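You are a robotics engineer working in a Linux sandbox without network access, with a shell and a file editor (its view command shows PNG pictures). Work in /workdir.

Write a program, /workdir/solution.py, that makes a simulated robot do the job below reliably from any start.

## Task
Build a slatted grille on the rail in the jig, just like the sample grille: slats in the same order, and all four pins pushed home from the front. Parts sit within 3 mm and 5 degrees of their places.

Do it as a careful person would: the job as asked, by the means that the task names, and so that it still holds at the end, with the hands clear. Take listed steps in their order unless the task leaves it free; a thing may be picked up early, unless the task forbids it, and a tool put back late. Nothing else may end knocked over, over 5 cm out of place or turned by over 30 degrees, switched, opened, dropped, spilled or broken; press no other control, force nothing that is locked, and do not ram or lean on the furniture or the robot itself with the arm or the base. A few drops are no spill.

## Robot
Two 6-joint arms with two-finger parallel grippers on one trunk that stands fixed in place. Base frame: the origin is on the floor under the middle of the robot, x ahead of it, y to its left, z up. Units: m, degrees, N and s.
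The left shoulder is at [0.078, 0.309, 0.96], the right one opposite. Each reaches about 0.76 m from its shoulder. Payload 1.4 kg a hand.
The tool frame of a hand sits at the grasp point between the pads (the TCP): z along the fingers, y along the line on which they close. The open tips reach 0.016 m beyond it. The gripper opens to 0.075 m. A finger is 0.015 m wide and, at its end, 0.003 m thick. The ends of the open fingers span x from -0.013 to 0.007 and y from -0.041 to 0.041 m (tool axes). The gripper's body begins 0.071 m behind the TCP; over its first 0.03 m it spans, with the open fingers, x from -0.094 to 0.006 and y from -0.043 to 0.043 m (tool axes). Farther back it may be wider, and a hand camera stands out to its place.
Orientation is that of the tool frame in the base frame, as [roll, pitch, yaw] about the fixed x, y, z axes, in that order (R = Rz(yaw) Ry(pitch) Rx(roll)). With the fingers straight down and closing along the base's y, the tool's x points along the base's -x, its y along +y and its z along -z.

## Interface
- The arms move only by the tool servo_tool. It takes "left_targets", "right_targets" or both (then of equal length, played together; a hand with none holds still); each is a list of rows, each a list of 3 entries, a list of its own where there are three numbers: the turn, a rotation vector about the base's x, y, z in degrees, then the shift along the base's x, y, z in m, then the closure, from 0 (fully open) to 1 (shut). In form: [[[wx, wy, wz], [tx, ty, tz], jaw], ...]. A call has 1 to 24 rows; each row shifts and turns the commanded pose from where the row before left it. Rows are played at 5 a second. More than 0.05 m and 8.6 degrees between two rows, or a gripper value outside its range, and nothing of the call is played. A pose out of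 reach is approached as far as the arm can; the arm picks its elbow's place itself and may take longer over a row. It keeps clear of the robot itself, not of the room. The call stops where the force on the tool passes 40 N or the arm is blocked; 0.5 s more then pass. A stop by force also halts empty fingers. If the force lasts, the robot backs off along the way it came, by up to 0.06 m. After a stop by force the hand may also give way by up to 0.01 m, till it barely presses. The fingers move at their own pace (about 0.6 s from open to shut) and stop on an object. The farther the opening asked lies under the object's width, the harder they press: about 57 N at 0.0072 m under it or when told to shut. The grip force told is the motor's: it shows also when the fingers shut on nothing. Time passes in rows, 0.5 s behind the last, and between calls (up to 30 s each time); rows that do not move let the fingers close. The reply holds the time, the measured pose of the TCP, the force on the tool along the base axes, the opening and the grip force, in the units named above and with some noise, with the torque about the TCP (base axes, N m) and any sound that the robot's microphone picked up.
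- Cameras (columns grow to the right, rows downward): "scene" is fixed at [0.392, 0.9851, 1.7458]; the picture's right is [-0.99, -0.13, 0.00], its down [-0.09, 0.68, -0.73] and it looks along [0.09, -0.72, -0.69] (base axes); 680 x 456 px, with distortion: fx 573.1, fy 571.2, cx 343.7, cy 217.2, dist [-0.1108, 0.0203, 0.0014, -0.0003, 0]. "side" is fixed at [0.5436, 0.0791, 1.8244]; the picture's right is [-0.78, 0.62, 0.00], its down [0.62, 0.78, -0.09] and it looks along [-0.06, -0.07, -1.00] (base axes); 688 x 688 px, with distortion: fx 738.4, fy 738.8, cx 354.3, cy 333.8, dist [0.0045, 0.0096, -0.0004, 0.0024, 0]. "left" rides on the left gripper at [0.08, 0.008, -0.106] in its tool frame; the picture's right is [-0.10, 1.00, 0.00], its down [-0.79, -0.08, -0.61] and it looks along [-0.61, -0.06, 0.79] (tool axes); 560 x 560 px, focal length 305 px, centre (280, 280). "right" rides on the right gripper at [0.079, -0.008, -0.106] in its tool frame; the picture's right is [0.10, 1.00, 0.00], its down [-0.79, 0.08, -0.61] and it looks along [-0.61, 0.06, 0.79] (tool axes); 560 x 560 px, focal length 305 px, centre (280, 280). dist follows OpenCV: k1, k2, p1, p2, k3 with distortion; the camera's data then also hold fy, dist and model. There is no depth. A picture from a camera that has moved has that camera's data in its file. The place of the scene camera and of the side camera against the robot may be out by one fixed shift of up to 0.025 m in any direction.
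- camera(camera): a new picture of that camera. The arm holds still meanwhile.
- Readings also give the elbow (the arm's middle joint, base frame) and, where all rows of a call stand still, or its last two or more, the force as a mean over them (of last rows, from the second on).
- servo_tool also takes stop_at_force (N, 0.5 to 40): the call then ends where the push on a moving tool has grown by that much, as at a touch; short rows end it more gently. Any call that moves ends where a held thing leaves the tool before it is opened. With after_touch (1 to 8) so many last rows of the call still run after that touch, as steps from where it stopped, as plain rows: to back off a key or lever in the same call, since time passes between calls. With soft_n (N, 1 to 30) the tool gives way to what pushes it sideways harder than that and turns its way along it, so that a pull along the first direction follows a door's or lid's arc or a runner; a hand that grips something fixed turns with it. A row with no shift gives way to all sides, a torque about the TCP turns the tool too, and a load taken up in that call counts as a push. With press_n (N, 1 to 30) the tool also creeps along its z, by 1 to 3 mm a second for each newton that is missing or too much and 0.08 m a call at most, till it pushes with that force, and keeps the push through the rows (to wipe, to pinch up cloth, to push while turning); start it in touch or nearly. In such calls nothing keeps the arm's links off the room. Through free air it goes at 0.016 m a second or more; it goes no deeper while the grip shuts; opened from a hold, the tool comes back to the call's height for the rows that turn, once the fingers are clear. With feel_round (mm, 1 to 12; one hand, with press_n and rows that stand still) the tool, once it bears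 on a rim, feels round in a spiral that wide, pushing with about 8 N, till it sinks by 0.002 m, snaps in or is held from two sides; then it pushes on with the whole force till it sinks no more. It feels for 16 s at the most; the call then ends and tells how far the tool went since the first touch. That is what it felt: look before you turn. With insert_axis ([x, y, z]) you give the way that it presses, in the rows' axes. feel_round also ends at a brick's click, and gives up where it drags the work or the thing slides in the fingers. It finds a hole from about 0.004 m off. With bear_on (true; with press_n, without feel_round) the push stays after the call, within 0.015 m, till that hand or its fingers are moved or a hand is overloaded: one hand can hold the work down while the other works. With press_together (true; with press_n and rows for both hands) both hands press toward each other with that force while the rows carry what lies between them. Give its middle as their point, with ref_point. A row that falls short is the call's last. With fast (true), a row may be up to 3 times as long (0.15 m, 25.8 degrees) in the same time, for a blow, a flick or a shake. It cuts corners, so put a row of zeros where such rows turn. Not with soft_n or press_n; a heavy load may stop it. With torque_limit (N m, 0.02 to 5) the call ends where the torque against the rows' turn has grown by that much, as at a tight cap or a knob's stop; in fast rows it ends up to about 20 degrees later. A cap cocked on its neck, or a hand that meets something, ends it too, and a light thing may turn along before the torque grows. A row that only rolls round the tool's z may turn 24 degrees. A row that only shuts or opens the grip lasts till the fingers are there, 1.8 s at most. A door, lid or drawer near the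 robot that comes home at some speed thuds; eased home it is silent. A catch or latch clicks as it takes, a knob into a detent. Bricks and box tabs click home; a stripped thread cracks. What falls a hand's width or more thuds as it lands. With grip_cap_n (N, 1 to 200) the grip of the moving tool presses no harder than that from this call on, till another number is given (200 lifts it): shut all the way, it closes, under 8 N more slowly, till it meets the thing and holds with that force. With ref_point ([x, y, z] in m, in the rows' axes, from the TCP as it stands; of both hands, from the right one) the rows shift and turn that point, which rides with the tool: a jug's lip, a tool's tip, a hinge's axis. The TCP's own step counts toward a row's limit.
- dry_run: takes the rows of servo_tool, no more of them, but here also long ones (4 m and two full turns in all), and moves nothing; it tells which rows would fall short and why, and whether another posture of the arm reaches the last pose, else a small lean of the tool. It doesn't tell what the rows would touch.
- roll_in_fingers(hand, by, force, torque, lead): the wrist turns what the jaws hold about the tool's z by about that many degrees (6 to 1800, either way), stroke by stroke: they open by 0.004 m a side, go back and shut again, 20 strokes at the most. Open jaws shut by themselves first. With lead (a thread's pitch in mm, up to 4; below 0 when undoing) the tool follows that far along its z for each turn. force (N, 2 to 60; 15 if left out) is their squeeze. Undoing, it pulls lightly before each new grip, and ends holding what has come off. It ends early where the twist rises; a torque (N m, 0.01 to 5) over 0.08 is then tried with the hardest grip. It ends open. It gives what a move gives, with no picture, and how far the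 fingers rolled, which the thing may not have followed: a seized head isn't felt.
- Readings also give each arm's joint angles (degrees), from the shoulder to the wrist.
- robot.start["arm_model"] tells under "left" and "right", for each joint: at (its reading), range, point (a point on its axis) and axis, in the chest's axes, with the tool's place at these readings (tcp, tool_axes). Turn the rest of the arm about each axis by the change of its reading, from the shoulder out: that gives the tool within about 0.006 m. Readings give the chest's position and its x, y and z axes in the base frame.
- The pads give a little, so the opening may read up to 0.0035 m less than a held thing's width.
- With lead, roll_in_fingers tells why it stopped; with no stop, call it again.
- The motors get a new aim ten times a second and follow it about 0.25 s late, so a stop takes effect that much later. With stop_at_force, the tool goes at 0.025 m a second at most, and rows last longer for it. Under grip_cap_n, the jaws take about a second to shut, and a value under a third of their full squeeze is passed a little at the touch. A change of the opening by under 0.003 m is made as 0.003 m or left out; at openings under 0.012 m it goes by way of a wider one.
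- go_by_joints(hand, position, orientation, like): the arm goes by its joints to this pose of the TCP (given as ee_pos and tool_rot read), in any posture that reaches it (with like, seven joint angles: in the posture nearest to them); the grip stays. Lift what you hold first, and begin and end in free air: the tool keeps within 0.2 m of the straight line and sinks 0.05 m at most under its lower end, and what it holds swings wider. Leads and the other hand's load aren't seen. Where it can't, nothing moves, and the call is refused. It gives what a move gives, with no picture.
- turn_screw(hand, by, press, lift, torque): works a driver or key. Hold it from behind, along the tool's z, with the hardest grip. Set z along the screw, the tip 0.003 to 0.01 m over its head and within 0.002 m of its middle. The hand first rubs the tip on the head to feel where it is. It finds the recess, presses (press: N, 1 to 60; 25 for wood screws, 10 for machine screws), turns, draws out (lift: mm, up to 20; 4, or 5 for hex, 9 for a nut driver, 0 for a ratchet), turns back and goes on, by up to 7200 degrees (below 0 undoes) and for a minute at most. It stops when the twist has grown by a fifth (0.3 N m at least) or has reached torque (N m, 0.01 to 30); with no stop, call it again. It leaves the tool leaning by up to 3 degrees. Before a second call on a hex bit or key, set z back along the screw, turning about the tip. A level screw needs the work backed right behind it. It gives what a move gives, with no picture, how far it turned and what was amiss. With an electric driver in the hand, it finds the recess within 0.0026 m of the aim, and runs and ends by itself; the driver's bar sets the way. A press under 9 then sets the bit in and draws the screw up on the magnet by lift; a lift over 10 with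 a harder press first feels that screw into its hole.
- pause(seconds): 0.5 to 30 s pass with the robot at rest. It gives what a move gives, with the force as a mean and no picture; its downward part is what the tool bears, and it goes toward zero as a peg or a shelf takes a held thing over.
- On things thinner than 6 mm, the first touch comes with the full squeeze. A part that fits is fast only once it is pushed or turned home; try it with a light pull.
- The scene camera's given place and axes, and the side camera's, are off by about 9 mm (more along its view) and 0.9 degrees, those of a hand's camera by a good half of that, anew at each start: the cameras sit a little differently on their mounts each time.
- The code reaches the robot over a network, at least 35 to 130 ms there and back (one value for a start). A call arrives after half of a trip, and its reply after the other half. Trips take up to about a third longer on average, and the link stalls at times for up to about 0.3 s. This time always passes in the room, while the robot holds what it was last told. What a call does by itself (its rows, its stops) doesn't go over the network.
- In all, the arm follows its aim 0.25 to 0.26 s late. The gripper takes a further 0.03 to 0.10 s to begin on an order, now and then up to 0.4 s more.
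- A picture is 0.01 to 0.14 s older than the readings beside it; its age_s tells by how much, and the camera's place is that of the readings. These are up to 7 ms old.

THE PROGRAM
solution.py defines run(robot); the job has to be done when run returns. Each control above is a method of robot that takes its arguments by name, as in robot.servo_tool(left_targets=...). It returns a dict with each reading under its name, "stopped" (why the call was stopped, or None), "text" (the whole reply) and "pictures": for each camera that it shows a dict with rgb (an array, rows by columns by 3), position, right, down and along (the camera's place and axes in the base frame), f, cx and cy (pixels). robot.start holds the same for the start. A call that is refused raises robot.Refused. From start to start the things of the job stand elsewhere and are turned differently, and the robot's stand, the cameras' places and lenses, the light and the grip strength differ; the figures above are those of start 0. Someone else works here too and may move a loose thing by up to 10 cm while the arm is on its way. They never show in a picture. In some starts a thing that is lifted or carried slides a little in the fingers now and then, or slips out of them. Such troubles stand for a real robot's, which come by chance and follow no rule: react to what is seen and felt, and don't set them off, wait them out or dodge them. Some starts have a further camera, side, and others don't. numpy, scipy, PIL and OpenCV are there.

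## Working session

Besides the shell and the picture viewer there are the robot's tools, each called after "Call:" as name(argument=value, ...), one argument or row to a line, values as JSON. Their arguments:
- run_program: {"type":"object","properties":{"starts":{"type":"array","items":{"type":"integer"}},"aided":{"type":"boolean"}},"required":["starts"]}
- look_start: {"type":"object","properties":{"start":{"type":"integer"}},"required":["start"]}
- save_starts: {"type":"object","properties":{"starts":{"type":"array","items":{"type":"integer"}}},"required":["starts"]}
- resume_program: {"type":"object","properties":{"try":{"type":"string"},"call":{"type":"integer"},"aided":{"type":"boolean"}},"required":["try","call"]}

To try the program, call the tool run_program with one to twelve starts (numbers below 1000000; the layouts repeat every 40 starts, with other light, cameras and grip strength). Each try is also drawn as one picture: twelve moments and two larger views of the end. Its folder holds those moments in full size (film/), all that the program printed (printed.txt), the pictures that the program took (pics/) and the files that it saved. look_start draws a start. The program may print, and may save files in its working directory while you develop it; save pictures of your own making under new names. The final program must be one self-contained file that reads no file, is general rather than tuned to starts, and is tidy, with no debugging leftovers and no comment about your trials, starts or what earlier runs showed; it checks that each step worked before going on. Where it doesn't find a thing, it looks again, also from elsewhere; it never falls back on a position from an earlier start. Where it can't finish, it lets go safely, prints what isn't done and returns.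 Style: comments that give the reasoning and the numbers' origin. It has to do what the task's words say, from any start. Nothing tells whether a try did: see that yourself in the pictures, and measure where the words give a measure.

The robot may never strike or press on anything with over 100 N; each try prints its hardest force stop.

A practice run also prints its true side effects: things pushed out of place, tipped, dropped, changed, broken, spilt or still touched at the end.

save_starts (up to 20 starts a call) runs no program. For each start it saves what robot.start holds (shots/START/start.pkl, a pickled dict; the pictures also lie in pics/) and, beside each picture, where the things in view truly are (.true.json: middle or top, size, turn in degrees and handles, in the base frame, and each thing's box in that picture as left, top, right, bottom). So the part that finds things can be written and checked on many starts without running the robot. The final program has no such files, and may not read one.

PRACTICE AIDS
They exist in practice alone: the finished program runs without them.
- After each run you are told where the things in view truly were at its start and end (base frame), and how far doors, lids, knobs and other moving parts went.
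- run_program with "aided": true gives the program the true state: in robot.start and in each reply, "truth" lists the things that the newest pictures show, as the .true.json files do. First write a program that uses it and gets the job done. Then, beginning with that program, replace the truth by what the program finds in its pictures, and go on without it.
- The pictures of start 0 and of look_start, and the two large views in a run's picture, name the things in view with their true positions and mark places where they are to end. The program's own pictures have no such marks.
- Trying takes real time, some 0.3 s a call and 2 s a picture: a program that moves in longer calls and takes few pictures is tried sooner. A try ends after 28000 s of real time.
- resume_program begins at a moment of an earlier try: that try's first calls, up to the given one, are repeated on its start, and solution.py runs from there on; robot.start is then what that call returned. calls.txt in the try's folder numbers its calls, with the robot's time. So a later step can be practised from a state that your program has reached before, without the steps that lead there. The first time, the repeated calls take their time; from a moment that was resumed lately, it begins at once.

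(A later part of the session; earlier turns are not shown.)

Call:
run_program(
  starts=[322,345,353,354,356,357,358,359,325,336],
)

```text
start 322: the program ran to its end; ended at 2055 s after 992 calls; force stops 0; side effects: none; picture: runs/045_start322/film.png
truly, at the start (base frame, m): grille stile middle [0.251, -0.079, 0.749], turned 10.0 degrees; grille stile middle [0.363, -0.015, 0.749], turned 6.0 degrees; white slat middle [0.255, -0.3, 0.754], turned -90.0 degrees; beech slat middle [0.255, 0.24, 0.758], turned -90.0 degrees; walnut slat middle [0.407, -0.3, 0.754], turned -90.0 degrees; beech slat middle [0.293, 0.24, 0.758], turned -90.0 degrees; white slat middle [0.293, -0.3, 0.754], turned -90.0 degrees; beech slat middle [0.331, 0.24, 0.758], turned -90.0 degrees; white slat middle [0.331, -0.3, 0.754], turned -90.0 degrees; beech slat middle [0.369, 0.24, 0.758], turned -90.0 degrees; walnut slat middle [0.445, -0.3, 0.754], turned -90.0 degrees; beech slat middle [0.407, 0.24, 0.758], turned -90.0 degrees; white slat middle [0.369, -0.3, 0.754], turned -90.0 degrees; top grille rail middle [0.629, -0.283, 0.756], turned -58.0 degrees; walnut pin middle [0.52, 0.307, 0.757], turned -90.0 degrees; walnut pin middle [0.52, 0.262, 0.757], turned -90.0 degrees
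truly, at the end (base frame, m): grille stile middle [0.445, 0.057, 0.909], turned -90.0 degrees; grille stile middle [0.445, -0.117, 0.909], turned 90.0 degrees; white slat middle [0.445, -0.03, 0.826], turned -90.0 degrees; beech slat middle [0.445, -0.03, 0.843], turned -90.0 degrees; walnut slat middle [0.445, -0.03, 0.859], turned 90.0 degrees; beech slat middle [0.445, -0.031, 0.876], turned -90.0 degrees; white slat middle [0.445, -0.03, 0.892], turned -90.0 degrees; beech slat middle [0.445, -0.03, 0.908], turned -90.0 degrees; white slat middle [0.445, -0.031, 0.925], turned -90.0 degrees; beech slat middle [0.445, -0.031, 0.941], turned -89.0 degrees; walnut slat middle [0.445, -0.031, 0.958], turned -90.0 degrees; beech slat middle [0.445, -0.031, 0.974], turned -90.0 degrees; white slat middle [0.445, -0.03, 0.991], turned -90.0 degrees; top grille rail middle [0.445, -0.03, 1.015], turned 90.0 degrees; walnut pin middle [0.431, -0.118, 0.808], turned 114.0 degrees; walnut pin middle [0.436, 0.059, 0.809], turned -65.0 degrees
Not finished: the pin won't go home. Not built in: nothing else.

start 345: the program ran to its end; ended at 1991 s after 956 calls; force stops 0; side effects: none; picture: runs/045_start345/film.png
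truly, at the start (base frame, m): grille stile middle [0.361, 0.032, 0.749], turned 6.0 degrees; grille stile middle [0.451, -0.01, 0.749], turned -1.0 degrees; white slat middle [0.355, -0.25, 0.754], turned -90.0 degrees; beech slat middle [0.355, 0.29, 0.758], turned -90.0 degrees; walnut slat middle [0.507, -0.25, 0.754], turned -90.0 degrees; beech slat middle [0.393, 0.29, 0.758], turned -90.0 degrees; white slat middle [0.393, -0.25, 0.754], turned -90.0 degrees; beech slat middle [0.431, 0.29, 0.758], turned -90.0 degrees; white slat middle [0.431, -0.25, 0.754], turned -90.0 degrees; beech slat middle [0.469, 0.29, 0.758], turned -90.0 degrees; walnut slat middle [0.545, -0.25, 0.754], turned -90.0 degrees; beech slat middle [0.507, 0.29, 0.758], turned -90.0 degrees; white slat middle [0.469, -0.25, 0.754], turned -90.0 degrees; top grille rail middle [0.635, -0.192, 0.756], turned -53.0 degrees; walnut pin middle [0.62, 0.358, 0.757], turned -90.0 degrees; walnut pin middle [0.62, 0.313, 0.757], turned -90.0 degrees
truly, at the end (base frame, m): grille stile middle [0.545, 0.108, 0.909], turned -90.0 degrees; grille stile middle [0.545, -0.066, 0.909], turned 90.0 degrees; white slat middle [0.545, 0.021, 0.826], turned -90.0 degrees; beech slat middle [0.545, 0.021, 0.843], turned -90.0 degrees; walnut slat middle [0.546, 0.021, 0.859], turned 90.0 degrees; beech slat middle [0.545, 0.021, 0.876], turned -90.0 degrees; white slat middle [0.545, 0.021, 0.892], turned -90.0 degrees; beech slat middle [0.545, 0.021, 0.908], turned -90.0 degrees; white slat middle [0.545, 0.021, 0.925], turned -90.0 degrees; beech slat middle [0.545, 0.021, 0.941], turned -90.0 degrees; walnut slat middle [0.545, 0.021, 0.958], turned -90.0 degrees; beech slat middle [0.545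, 0.021, 0.974], turned -90.0 degrees; white slat middle [0.545, 0.021, 0.991], turned -90.0 degrees; top grille rail middle [0.545, 0.021, 1.015], turned 90.0 degrees; walnut pin middle [0.541, -0.069, 0.809], turned 89.0 degrees; walnut pin middle [0.541, 0.109, 0.809], turned 87.0 degrees
The grille is built.

start 353: the program ran to its end; ended at 1983 s after 934 calls; force stops 0; side effects: none; picture: runs/045_start353/film.png
truly, at the start (base frame, m): grille stile middle [0.315, 0.123, 0.749], turned 2.0 degrees; grille stile middle [0.41, 0.13, 0.749], turned 3.0 degrees; white slat middle [0.305, -0.2, 0.754], turned -90.0 degrees; beech slat middle [0.305, 0.34, 0.758], turned -90.0 degrees; walnut slat middle [0.457, -0.2, 0.754], turned -90.0 degrees; beech slat middle [0.343, 0.34, 0.758], turned -90.0 degrees; white slat middle [0.343, -0.2, 0.754], turned -90.0 degrees; beech slat middle [0.381, 0.34, 0.758], turned -90.0 degrees; white slat middle [0.381, -0.2, 0.754], turned -90.0 degrees; beech slat middle [0.419, 0.34, 0.758], turned -90.0 degrees; walnut slat middle [0.495, -0.2, 0.754], turned -90.0 degrees; beech slat middle [0.457, 0.34, 0.758], turned -90.0 degrees; white slat middle [0.419, -0.2, 0.754], turned -90.0 degrees; top grille rail middle [0.641, -0.163, 0.756], turned 118.0 degrees; walnut pin middle [0.57, 0.408, 0.757], turned -90.0 degrees; walnut pin middle [0.57, 0.363, 0.757], turned -90.0 degrees
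truly, at the end (base frame, m): grille stile middle [0.495, 0.157, 0.909], turned -90.0 degrees; grille stile middle [0.496, -0.016, 0.909], turned 90.0 degrees; white slat middle [0.495, 0.07, 0.826], turned -90.0 degrees; beech slat middle [0.495, 0.07, 0.843], turned 90.0 degrees; walnut slat middle [0.495, 0.071, 0.859], turned 90.0 degrees; beech slat middle [0.495, 0.071, 0.876], turned -90.0 degrees; white slat middle [0.495, 0.071, 0.892], turned -90.0 degrees; beech slat middle [0.495, 0.07, 0.908], turned 90.0 degrees; white slat middle [0.495, 0.07, 0.925], turned -90.0 degrees; beech slat middle [0.495, 0.07, 0.941], turned -90.0 degrees; walnut slat middle [0.495, 0.07, 0.958], turned -90.0 degrees; beech slat middle [0.495, 0.07, 0.974], turned -90.0 degrees; white slat middle [0.495, 0.07, 0.991], turned 90.0 degrees; top grille rail middle [0.495, 0.07, 1.015], turned 90.0 degrees; walnut pin middle [0.491, -0.018, 0.809], turned -90.0 degrees; walnut pin middle [0.49, 0.159, 0.809], turned 101.0 degrees
The grille is built.

start 354: the program ran to its end; ended at 1981 s after 981 calls; force stops 0; side effects: none; picture: runs/045_start354/film.png
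truly, at the start (base frame, m): grille stile middle [0.397, 0.032, 0.749], turned 9.0 degrees; grille stile middle [0.49, 0.073, 0.749], turned -4.0 degrees; white slat middle [0.405, -0.25, 0.754], turned -90.0 degrees; beech slat middle [0.405, 0.29, 0.758], turned -90.0 degrees; walnut slat middle [0.557, -0.25, 0.754], turned -90.0 degrees; beech slat middle [0.443, 0.29, 0.758], turned -90.0 degrees; white slat middle [0.443, -0.25, 0.754], turned -90.0 degrees; beech slat middle [0.481, 0.29, 0.758], turned -90.0 degrees; white slat middle [0.481, -0.25, 0.754], turned -90.0 degrees; beech slat middle [0.519, 0.29, 0.758], turned -90.0 degrees; walnut slat middle [0.595, -0.25, 0.754], turned -90.0 degrees; beech slat middle [0.557, 0.29, 0.758], turned -90.0 degrees; white slat middle [0.519, -0.25, 0.754], turned -90.0 degrees; top grille rail middle [0.747, -0.215, 0.756], turned -61.0 degrees; walnut pin middle [0.67, 0.358, 0.757], turned -90.0 degrees; walnut pin middle [0.67, 0.313, 0.757], turned -90.0 degrees
truly, at the end (base frame, m): grille stile middle [0.595, 0.107, 0.909], turned -90.0 degrees; grille stile middle [0.595, -0.066, 0.909], turned 90.0 degrees; white slat middle [0.595, 0.02, 0.826], turned -90.0 degrees; beech slat middle [0.595, 0.02, 0.843], turned -90.0 degrees; walnut slat middle [0.595, 0.021, 0.859], turned 90.0 degrees; beech slat middle [0.595, 0.021, 0.876], turned 90.0 degrees; white slat middle [0.595, 0.021, 0.892], turned -90.0 degrees; beech slat middle [0.595, 0.021, 0.908], turned 90.0 degrees; white slat middle [0.595, 0.021, 0.925], turned 90.0 degrees; beech slat middle [0.595, 0.021, 0.941], turned -90.0 degrees; walnut slat middle [0.595, 0.021, 0.958], turned -90.0 degrees; beech slat middle [0.596, 0.021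, 0.974], turned -90.0 degrees; white slat middle [0.596, 0.021, 0.991], turned -90.0 degrees; top grille rail middle [0.596, 0.021, 1.015], turned 90.0 degrees; walnut pin middle [0.591, -0.069, 0.809], turned 90.0 degrees; walnut pin middle [0.59, 0.11, 0.809], turned 84.0 degrees
The grille is built.

start 356: the program ran to its end; ended at 1853 s after 922 calls; force stops 0; side effects: none; picture: runs/045_start356/film.png
truly, at the start (base frame, m): grille stile middle [0.282, -0.034, 0.749], turned -1.0 degrees; grille stile middle [0.361, 0.019, 0.749], turned -13.0 degrees; white slat middle [0.305, -0.3, 0.754], turned -90.0 degrees; beech slat middle [0.305, 0.24, 0.758], turned -90.0 degrees; walnut slat middle [0.457, -0.3, 0.754], turned -90.0 degrees; beech slat middle [0.343, 0.24, 0.758], turned -90.0 degrees; white slat middle [0.343, -0.3, 0.754], turned -90.0 degrees; beech slat middle [0.381, 0.24, 0.758], turned -90.0 degrees; white slat middle [0.381, -0.3, 0.754], turned -90.0 degrees; beech slat middle [0.419, 0.24, 0.758], turned -90.0 degrees; walnut slat middle [0.495, -0.3, 0.754], turned -90.0 degrees; beech slat middle [0.457, 0.24, 0.758], turned -90.0 degrees; white slat middle [0.419, -0.3, 0.754], turned -90.0 degrees; top grille rail middle [0.617, -0.196, 0.756], turned -77.0 degrees; walnut pin middle [0.57, 0.308, 0.757], turned -90.0 degrees; walnut pin middle [0.57, 0.263, 0.757], turned -90.0 degrees
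truly, at the end (base frame, m): grille stile middle [0.495, 0.057, 0.909], turned -90.0 degrees; grille stile middle [0.496, -0.117, 0.909], turned 90.0 degrees; white slat middle [0.495, -0.03, 0.826], turned -90.0 degrees; beech slat middle [0.495, -0.03, 0.843], turned -90.0 degrees; walnut slat middle [0.495, -0.03, 0.859], turned 90.0 degrees; beech slat middle [0.495, -0.03, 0.876], turned -90.0 degrees; white slat middle [0.495, -0.031, 0.892], turned -90.0 degrees; beech slat middle [0.495, -0.03, 0.908], turned -90.0 degrees; white slat middle [0.495, -0.03, 0.925], turned -90.0 degrees; beech slat middle [0.495, -0.03, 0.941], turned -90.0 degrees; walnut slat middle [0.495, -0.031, 0.958], turned -90.0 degrees; beech slat middle [0.495, -0.03, 0.974], turned -90.0 degrees; white slat middle [0.495, -0.03, 0.991], turned -90.0 degrees; top grille rail middle [0.495, -0.03, 1.015], turned -90.0 degrees; walnut pin middle [0.491, -0.119, 0.809], turned 91.0 degrees; walnut pin middle [0.49, 0.058, 0.809], turned 91.0 degrees
The grille is built.

start 357: the program ran to its end; ended at 2211 s after 1080 calls; force stops 0; side effects: none; picture: runs/045_start357/film.png
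truly, at the start (base frame, m): grille stile middle [0.338, 0.073, 0.749], turned 2.0 degrees; grille stile middle [0.465, 0.161, 0.749], turned 2.0 degrees; white slat middle [0.355, -0.15, 0.754], turned -90.0 degrees; beech slat middle [0.355, 0.39, 0.758], turned -90.0 degrees; walnut slat middle [0.507, -0.15, 0.754], turned -90.0 degrees; beech slat middle [0.393, 0.39, 0.758], turned -90.0 degrees; white slat middle [0.393, -0.15, 0.754], turned -90.0 degrees; beech slat middle [0.431, 0.39, 0.758], turned -90.0 degrees; white slat middle [0.431, -0.15, 0.754], turned -90.0 degrees; beech slat middle [0.469, 0.39, 0.758], turned -90.0 degrees; walnut slat middle [0.545, -0.15, 0.754], turned -90.0 degrees; beech slat middle [0.507, 0.39, 0.758], turned -90.0 degrees; white slat middle [0.469, -0.15, 0.754], turned -90.0 degrees; top grille rail middle [0.709, -0.107, 0.756], turned -93.0 degrees; walnut pin middle [0.62, 0.458, 0.757], turned -90.0 degrees; walnut pin middle [0.62, 0.413, 0.757], turned -90.0 degrees
truly, at the end (base frame, m): grille stile middle [0.545, 0.207, 0.909], turned -90.0 degrees; grille stile middle [0.546, 0.033, 0.909], turned 90.0 degrees; white slat middle [0.545, 0.12, 0.826], turned -90.0 degrees; beech slat middle [0.545, 0.12, 0.843], turned -90.0 degrees; walnut slat middle [0.545, 0.12, 0.859], turned 90.0 degrees; beech slat middle [0.545, 0.12, 0.876], turned -90.0 degrees; white slat middle [0.545, 0.12, 0.892], turned -90.0 degrees; beech slat middle [0.545, 0.119, 0.908], turned -90.0 degrees; white slat middle [0.545, 0.12, 0.925], turned -90.0 degrees; beech slat middle [0.545, 0.12, 0.941], turned -90.0 degrees; walnut slat middle [0.545, 0.119, 0.958], turned 90.0 degrees; beech slat middle [0.545, 0.12,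 0.974], turned -90.0 degrees; white slat middle [0.545, 0.12, 0.991], turned -90.0 degrees; top grille rail middle [0.546, 0.12, 1.015], turned -90.0 degrees; walnut pin middle [0.54, 0.209, 1.01], turned 80.0 degrees; walnut pin middle [0.541, 0.031, 1.01], turned 79.0 degrees
The grille is built.

start 358: the program ran to its end; ended at 2060 s after 1025 calls; force stops 0; side effects: none; picture: runs/045_start358/film.png
truly, at the start (base frame, m): grille stile middle [0.39, -0.032, 0.749], turned -2.0 degrees; grille stile middle [0.491, 0.004, 0.749], turned 10.0 degrees; white slat middle [0.405, -0.25, 0.754], turned -90.0 degrees; beech slat middle [0.405, 0.29, 0.758], turned -90.0 degrees; walnut slat middle [0.557, -0.25, 0.754], turned -90.0 degrees; beech slat middle [0.443, 0.29, 0.758], turned -90.0 degrees; white slat middle [0.443, -0.25, 0.754], turned -90.0 degrees; beech slat middle [0.481, 0.29, 0.758], turned -90.0 degrees; white slat middle [0.481, -0.25, 0.754], turned -90.0 degrees; beech slat middle [0.519, 0.29, 0.758], turned -90.0 degrees; walnut slat middle [0.595, -0.25, 0.754], turned -90.0 degrees; beech slat middle [0.557, 0.29, 0.758], turned -90.0 degrees; white slat middle [0.519, -0.25, 0.754], turned -90.0 degrees; top grille rail middle [0.745, -0.138, 0.756], turned 132.0 degrees; walnut pin middle [0.67, 0.358, 0.757], turned -90.0 degrees; walnut pin middle [0.67, 0.313, 0.757], turned -90.0 degrees
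truly, at the end (base frame, m): grille stile middle [0.595, 0.107, 0.909], turned -89.0 degrees; grille stile middle [0.595, -0.067, 0.909], turned 90.0 degrees; white slat middle [0.595, 0.021, 0.826], turned -90.0 degrees; beech slat middle [0.595, 0.02, 0.843], turned -90.0 degrees; walnut slat middle [0.595, 0.021, 0.859], turned 90.0 degrees; beech slat middle [0.595, 0.021, 0.876], turned 90.0 degrees; white slat middle [0.595, 0.021, 0.892], turned -90.0 degrees; beech slat middle [0.595, 0.021, 0.908], turned 90.0 degrees; white slat middle [0.595, 0.021, 0.925], turned 90.0 degrees; beech slat middle [0.595, 0.021, 0.941], turned -90.0 degrees; walnut slat middle [0.595, 0.021, 0.958], turned 90.0 degrees; beech slat middle [0.595, 0.021, 0.974], turned -90.0 degrees; white slat middle [0.595, 0.021, 0.991], turned -90.0 degrees; top grille rail middle [0.595, 0.02, 1.015], turned -90.0 degrees; walnut pin middle [0.59, 0.109, 0.809], turned 90.0 degrees; walnut pin middle [0.59, -0.069, 1.01], turned 79.0 degrees
The grille is built.

start 359: the program ran to its end; ended at 1917 s after 938 calls; force stops 0; side effects: none; picture: runs/045_start359/film.png
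truly, at the start (base frame, m): grille stile middle [0.347, 0.128, 0.749], turned 2.0 degrees; grille stile middle [0.463, 0.096, 0.749], turned 5.0 degrees; white slat middle [0.355, -0.15, 0.754], turned -90.0 degrees; beech slat middle [0.355, 0.39, 0.758], turned -90.0 degrees; walnut slat middle [0.507, -0.15, 0.754], turned -90.0 degrees; beech slat middle [0.393, 0.39, 0.758], turned -90.0 degrees; white slat middle [0.393, -0.15, 0.754], turned -90.0 degrees; beech slat middle [0.431, 0.39, 0.758], turned -90.0 degrees; white slat middle [0.431, -0.15, 0.754], turned -90.0 degrees; beech slat middle [0.469, 0.39, 0.758], turned -90.0 degrees; walnut slat middle [0.545, -0.15, 0.754], turned -90.0 degrees; beech slat middle [0.507, 0.39, 0.758], turned -90.0 degrees; white slat middle [0.469, -0.15, 0.754], turned -90.0 degrees; top grille rail middle [0.655, -0.152, 0.756], turned -116.0 degrees; walnut pin middle [0.62, 0.457, 0.757], turned -90.0 degrees; walnut pin middle [0.62, 0.412, 0.757], turned -90.0 degrees
truly, at the end (base frame, m): grille stile middle [0.545, 0.207, 0.909], turned -90.0 degrees; grille stile middle [0.545, 0.033, 0.909], turned 90.0 degrees; white slat middle [0.545, 0.12, 0.826], turned -90.0 degrees; beech slat middle [0.545, 0.12, 0.843], turned -90.0 degrees; walnut slat middle [0.545, 0.12, 0.859], turned 90.0 degrees; beech slat middle [0.545, 0.12, 0.876], turned -90.0 degrees; white slat middle [0.545, 0.12, 0.892], turned -90.0 degrees; beech slat middle [0.545, 0.12, 0.908], turned -90.0 degrees; white slat middle [0.545, 0.12, 0.925], turned -90.0 degrees; beech slat middle [0.545, 0.12, 0.941], turned -90.0 degrees; walnut slat middle [0.545, 0.12, 0.958], turned 90.0 degrees; beech slat middle [0.545, 0.12, 0.974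], turned -90.0 degrees; white slat middle [0.545, 0.12, 0.991], turned -90.0 degrees; top grille rail middle [0.545, 0.12, 1.015], turned -90.0 degrees; walnut pin middle [0.541, 0.03, 0.809], turned -90.0 degrees; walnut pin middle [0.54, 0.208, 0.809], turned -98.0 degrees
The grille is built.

start 325: the program ran to its end; ended at 1960 s after 970 calls; force stops 0; side effects: none; picture: runs/045_start325/film.png
truly, at the start (base frame, m): grille stile middle [0.393, 0.049, 0.749], turned 1.0 degrees; grille stile middle [0.489, 0.045, 0.749], turned -16.0 degrees; white slat middle [0.405, -0.25, 0.754], turned -90.0 degrees; beech slat middle [0.405, 0.29, 0.758], turned -90.0 degrees; walnut slat middle [0.557, -0.25, 0.754], turned -90.0 degrees; beech slat middle [0.443, 0.29, 0.758], turned -90.0 degrees; white slat middle [0.443, -0.25, 0.754], turned -90.0 degrees; beech slat middle [0.481, 0.29, 0.758], turned -90.0 degrees; white slat middle [0.481, -0.25, 0.754], turned -90.0 degrees; beech slat middle [0.519, 0.29, 0.758], turned -90.0 degrees; walnut slat middle [0.595, -0.25, 0.754], turned -90.0 degrees; beech slat middle [0.557, 0.29, 0.758], turned -90.0 degrees; white slat middle [0.519, -0.25, 0.754], turned -90.0 degrees; top grille rail middle [0.785, -0.132, 0.756], turned 87.0 degrees; walnut pin middle [0.67, 0.358, 0.757], turned -90.0 degrees; walnut pin middle [0.67, 0.313, 0.757], turned -90.0 degrees
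truly, at the end (base frame, m): grille stile middle [0.595, 0.107, 0.909], turned -90.0 degrees; grille stile middle [0.595, -0.066, 0.909], turned 90.0 degrees; white slat middle [0.595, 0.02, 0.826], turned -90.0 degrees; beech slat middle [0.595, 0.021, 0.843], turned -90.0 degrees; walnut slat middle [0.595, 0.021, 0.859], turned 90.0 degrees; beech slat middle [0.595, 0.021, 0.876], turned -90.0 degrees; white slat middle [0.595, 0.021, 0.892], turned -90.0 degrees; beech slat middle [0.595, 0.021, 0.908], turned 90.0 degrees; white slat middle [0.595, 0.021, 0.925], turned 90.0 degrees; beech slat middle [0.595, 0.021, 0.941], turned -90.0 degrees; walnut slat middle [0.595, 0.021, 0.958], turned -90.0 degrees; beech slat middle [0.595, 0.021, 0.974], turned -90.0 degrees; white slat middle [0.595, 0.021, 0.991], turned 90.0 degrees; top grille rail middle [0.595, 0.02, 1.015], turned 90.0 degrees; walnut pin middle [0.589, -0.068, 0.809], turned 85.0 degrees; walnut pin middle [0.59, 0.11, 0.809], turned 89.0 degrees
The grille is built.

start 336: the program ran to its end; ended at 2092 s after 1008 calls; force stops 0; side effects: none; picture: runs/045_start336/film.png
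truly, at the start (base frame, m): grille stile middle [0.413, 0.031, 0.749], turned -2.0 degrees; grille stile middle [0.518, -0.085, 0.749], turned -2.0 degrees; white slat middle [0.405, -0.3, 0.754], turned -90.0 degrees; beech slat middle [0.405, 0.24, 0.758], turned -90.0 degrees; walnut slat middle [0.557, -0.3, 0.754], turned -90.0 degrees; beech slat middle [0.443, 0.24, 0.758], turned -90.0 degrees; white slat middle [0.443, -0.3, 0.754], turned -90.0 degrees; beech slat middle [0.481, 0.24, 0.758], turned -90.0 degrees; white slat middle [0.481, -0.3, 0.754], turned -90.0 degrees; beech slat middle [0.519, 0.24, 0.758], turned -90.0 degrees; walnut slat middle [0.595, -0.3, 0.754], turned -90.0 degrees; beech slat middle [0.557, 0.24, 0.758], turned -90.0 degrees; white slat middle [0.519, -0.3, 0.754], turned -90.0 degrees; top grille rail middle [0.799, -0.283, 0.756], turned -59.0 degrees; walnut pin middle [0.67, 0.308, 0.757], turned -90.0 degrees; walnut pin middle [0.67, 0.263, 0.757], turned -90.0 degrees
truly, at the end (base frame, m): grille stile middle [0.595, 0.057, 0.909], turned -90.0 degrees; grille stile middle [0.595, -0.117, 0.909], turned 89.0 degrees; white slat middle [0.595, -0.029, 0.826], turned -90.0 degrees; beech slat middle [0.595, -0.029, 0.843], turned -90.0 degrees; walnut slat middle [0.595, -0.03, 0.859], turned 90.0 degrees; beech slat middle [0.595, -0.03, 0.876], turned -90.0 degrees; white slat middle [0.595, -0.029, 0.892], turned 90.0 degrees; beech slat middle [0.595, -0.029, 0.908], turned -90.0 degrees; white slat middle [0.595, -0.029, 0.925], turned 90.0 degrees; beech slat middle [0.595, -0.029, 0.941], turned -90.0 degrees; walnut slat middle [0.595, -0.029, 0.958], turned 90.0 degrees; beech slat middle [0.595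, -0.029, 0.974], turned -90.0 degrees; white slat middle [0.595, -0.029, 0.991], turned -90.0 degrees; top grille rail middle [0.595, -0.03, 1.015], turned 90.0 degrees; walnut pin middle [0.591, -0.119, 0.809], turned 90.0 degrees; walnut pin middle [0.59, 0.059, 0.809], turned 87.0 degrees
The grille is built.
```

```bash
cd /workdir && ./sm 045 && ./lg 045_start322 200 | tail -80
```

```text
045_start322 st:1 st:1 wh:1,1 be:1,1 wa:1,1 be:2,1 wh:1,1 be:1,1 wh:1,1 be:1,1 wa:2,1 be:1,1 wh:1,2 to:2,2 pi:1,P pi:2,P pi:4,P <987 pin won't go home add>set_pin>leave>see_home> | [992] real 2520 cpu 367 MB 451 began 15:23
045_start325 st:1 st:1 wh:1,1 be:1,1 wa:1,2 be:1,1 wh:1,1 be:1,1 wh:1,1 be:1,1 wa:1,1 be:1,1 wh:1,1 to:D,1,1 pi:1,P pi:1,P pi:2,P pi:2,P pi: pi: pi: pi: | [970] real 2334 cpu 303 MB 415 began 15:23
045_start336 st:1 st:1 wh:1,1 be:1,1 wa:1,1 be:1,1 wh:1,1 be:1,1 wh:1,1 be:1,1 wa:1,1 be:1,1 wh:1,1 to:D,2,1 pi:3,P pi:1,P pi:2,P pi:2,P pi: pi: pi: pi:P | [1008] real 2510 cpu 327 MB 384 began 15:23
045_start345 <18 pictures of bench contradict each other persist>find_fixtures> st:1 st:1 wh:1,1 be:1,1 wa:1,1 be:1,1 wh:1,1 be:1,1 wh:1,1 be:1,1 wa:1,1 be:1,2 wh:1,1 to:1,1 pi:3,P pi:2,P pi:2,P pi:2,P pi: pi: pi: pi: | [956] real 2382 cpu 350 MB 272 began 15:23
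045_start353 st:1 st:1 wh:1,1 be:1,1 wa:1,1 be:1,1 wh:3,1 be:1,1 wh:1,1 be:1,1 wa:1,1 be:1,1 wh:1,1 to:1,1 <729 left hand met something add>set_pin>thread>settle> pi:1,2,P pi:2,P pi:2,P pi:2,P pi: pi: pi: pi: | [934] real 2430 cpu 346 MB 327 began 15:23
045_start354 st:2 st:2 wh:2,1 be:1,1 wa:1,1 be:1,1 wh:1,1 be:1,1 wh:1,1 be:1,1 wa:1,1 be:1,1 wh:1,1 to:D,1,3 pi:1,P pi:1,P pi:3,P pi:2,P pi: pi: pi: pi: | [981] real 2359 cpu 316 MB 272 began 15:23
045_start356 st:1 st:1 wh:1,1 be:2,1 wa:1,1 be:5,1 wh:1,1 be:1,1 wh:1,1 be:1,1 wa:1,1 be:1,1 wh:1,1 to:1,1 pi:1,P pi:1,P pi:2,P,P pi:2,P pi: pi: pi:P pi:P | [922] real 2328 cpu 323 MB 250 began 15:23
045_start357 st:1 st:1 wh:1,1 be:1,1 <313 walnut slat didn't go in advance>add>set_slat>seek> wa:7,10,1,1 be:1,1 wh:1,1 be:1,1 wh:1,1 be:1,1 wa:1,1 be:1,1 wh:1,1 <783 right hand met something fetch>take_up>draw_near>settle> <787 right hand met something fetch>take_up>draw_near>settle> <794 right hand met something fetch>take_up>draw_near>settle> <801 right hand met something fetch>take_up>draw_near>settle> to:D,D,D,D,D,1,1 pi:1,P pi:1,P <952 no place to look from add>set_pin>bring>view> <954 no place to look from add>set_pin>bring>view> pi:2,P pi:2,P pi: pi: pi: pi: | [1080] real 2619 cpu 363 MB 416 began 15:23
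045_start358 st:1 st:1 wh:1,1 be:1,1 wa:1,1 be:1,2 wh:1,1 be:1,1 wh:1,1 be:1,1 wa:1,1 be:1,1 wh:1,1 <670 right hand met something fetch>take_up>draw_near>settle> <674 right hand met something fetch>take_up>draw_near>settle> to:D,D,D,D,1,3 pi:1,P pi:1,P pi:2,P pi:2,P,P,P,P pi: pi: pi: pi: | [1025] real 2530 cpu 330 MB 305 began 15:23
045_start359 st:1 st:1 wh:1,2 be:1,3 wa:1,1 be:1,1 wh:1,1 be:1,1 wh:1,1 be:1,1 wa:1,1 be:1,1 wh:1,1 to:1,1 pi:1,P pi:1,P pi:2,P pi:2,P pi: pi: pi: pi: | [938] real 2246 cpu 288 MB 261 began 15:23
[756] PUSH left 1.9 [ 0.97 -0.02 -0.25] [-51. -92. 116.  -1.  48. -12.]
[762]   PUSHED [-0.1 -1.2  1.7]
[766]   PROUD pin 0.97 [[0.1, 0.5, -0.4]]
[766] SET pin
[766] PICK pin left 2.3 [   0.6    2.3   16.5  102.  -132.9   13.4] [ -2. -36.  61.  62.  -8. -76.]
[773] HELD left 0 2.2
[783]   AIM [-7.3 -0.4 -1.2] [-6.9  0.  -1.1]
[788]    lean 0.0 0.75
[788]    lean 0.8 0.69
[788]    lean 1.6 0.93
[788]    lean 2.4000000000000004 0.95
[788]    lean 3.2 0.94
[788]    lean 4.0 0.94
[789]   RUB 0 [11.1 -1.6 -2.6] [-0.7 -1.1 -3.2] [-0.6 -0.9 -4.2]
[795]   AIM [-5.9  0.6 -0.5] [-5.7  0.6 -0.3]
[799]    lean 0.0 0.9
[799]    lean 0.8 0.89
[799]    lean 1.6 0.81
[799]    lean 2.4000000000000004 0.69
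[799]    lean 3.2 0.62
[799]    lean 4.0 0.65
[800]   RUB 1 [12.2 -0.3 -0.3] [13.5  0.1 -0.5] [13.5  0.2  0. ]
[807]   PROUD pin 0.89 [[-4.3, 0.4, -0.8]]
[807] PUSH left 2.6 [ 0.99 -0.03 -0.11] [-65. -63.  87.  -8.  63. -31.]
[813]   PUSHED [ 0.4 -0.1  2.9]
[817]   PROUD pin 0.84 [[-1.3, -1.5, 0.0]]
[817] SET pin
[817] PICK pin left 4.7 [   0.     3.8   16.6  113.4 -113.4   25.1] [  7. -38.  68.  57. -18. -81.]
[825] PASS 8.5 [ 0.3  -0.02  0.97] [-0.   0.3  1. ] [0. 0. 1.] 0 [-29. -80. 135. -56. -66.  18.] [ 20. -91. 131. -13.  59.  64.]
[838] PASS 5.9 [ 0.32 -0.04  0.89] [ 1.  -0.2  0.1] [-0.5  0.  -0.9] 0 [ 18. -79. 134. -20.  53.  55.] [-30. -67. 123. -32. -67.  29.]
[850] HELD left 0 1.3
[858]   confirm pin 0.72 0.75 [-0.6 -0.1  0.3  1.4 -4.5 -0.1]
[858]   AIM [-6.4  0.1  0.3] [-6.4  0.1  0.3]
[863]   RUB 0 [ 1.   0.9 -0.7] [ 1.   0.9 -0.7] [ 1.   0.9 -0.6]
[866]   AIM [-5.  -0.8  2. ] [-5.  -0.8  2. ]
[871]   RUB 1 [-0.2 -1.4 -0. ] [-0.2 -1.4 -0. ] [-0.2 -1.3 -0.1]
[875]   AIM [-7.  -0.5  0.4] [-7.  -0.5  0.4]
[880]   RUB 2 [ 3.8  1.  -0.4] [ 3.8  1.  -0.4] [3.8 1.  0.2]
[884]   RUB 3 [12.5 -0.4 -0.5] [12.5 -0.4 -0.5] [12.5 -0.3 -0.1]
[891]   PROUD pin 0.86 [[-5.1, -0.7, -1.0]]
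[891] PUSH left 3.0 [ 0.89 -0.03 -0.45] [-46. -63. 129. -31.  38. -59.]
[897]   PUSHED [-3.3 -1.6  2.8]
[901]   PROUD pin 0.93 [[-1.5, -0.9, -0.4]]
[901] SET pin
[901] PICK pin left 5.1 [   0.    -3.8   16.6 -113.4 -113.4  -25.1] [-16. -29.  57.  66.  34.  73.]
[909] HELD left 0 2.4
[920]   AIM [-8.  -0.2  0.7] [-8.  -0.2  0.7]
[925]   RUB 0 [ 2.8  1.  -0.9] [ 2.8  1.  -0.9] [ 2.8  1.2 -0.6]
[929]   RUB 1 [10.3 -0.6 -0.8] [10.3 -0.6 -0.8] [10.3 -0.5 -0.7]
[936]   confirm pin 0.57 0.52 [ 0.2 -0.3 -0.1  7.3  4.  -0.5]
[936]   PROUD pin 0.6 [[-0.9, -1.0, -0.1]]
[938]   confirm pin 0.64 0.78 [  0.3   0.9  11.   -1.5   3.9 -16.6]
[938]   PROUD pin 0.68 [[1.9, 1.1, -1.2]]
[940]   confirm pin 0.59 0.78 [-0.2  1.7  7.1  0.6  2.4 17.1]
[940]   PROUD pin 0.82 [[-7.7, -2.2, 0.2]]
[940] PUSH left 5.0 [ 0.85 -0.34 -0.41] [-57. -48. 102. -26.  32. -52.]
[947]   PUSHED [ 3.4 -3.1  8.3]
[951]   confirm pin 0.47 0.6 [0.  1.5 7.8 1.1 3.4 9.4]
[951]   PROUD pin 0.49 [[-1.2, -1.0, -0.9]]
[953]   confirm pin 0.64 0.72 [ 0.1 -0.  -0.  -0.2 -0.5 -0.1]
[953]   PROUD pin 0.67 [[2.2, 2.0, -1.7]]
[955]   confirm pin 0.5 0.72 [  1.2  -1.1   9.  -11.6  -9.3  -8. ]
[955]   PROUD pin 0.82 [[-9.5, -0.8, -1.3]]
[955] PUSH left 4.9 [ 0.87 -0.28 -0.39] [-59. -47. 102. -26.  37. -61.]
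[961]   PUSHED [ 3.5 -1.6  8.1]
[965]   confirm pin 0.47 0.65 [ 1.5 -1.8 11.1 -0.1 -2.7  2.9]
[965]   PROUD pin 0.68 [[-12.5, -1.9, -1.4]]
[965] PUSH left 3.7 [ 0.87 -0.24 -0.42] [-59. -47. 102. -21.  39. -78.]
[970]   PUSHED [ 3.4 -0.2  5.8]
[974]   confirm pin 0.53 0.66 [ 1.3 -2.8 10.6 -8.2 -7.6 -3.3]
[974]   PROUD pin 0.55 [[-2.4, 0.3, -1.2]]
[976]   confirm pin 0.7 0.83 [  1.7   2.7   7.4 -16.7  -0.7  -3.6]
[976]   PROUD pin 0.73 [[-7.8, 1.3, -1.8]]
[976] PUSH left 4.6 [ 0.91 -0.12 -0.41] [-61. -46.  95. -13.  47. -72.]
[981]   PUSHED [ 3.4 -1.   6.9]
[985]   confirm pin 0.55 0.68 [  1.8  -1.8 -11.2   0.  -12.6   7.5]
[985]   PROUD pin 0.57 [[-2.2, 0.2, -1.5]]
[987]   PROUD pin 0.83 [[-7.1, 0.8, -2.2]]
[987] TROUBLE the pin won't go home add>set_pin>leave>see_home
[992] real 2520 cpu 367 MB 451 began 15:23
```

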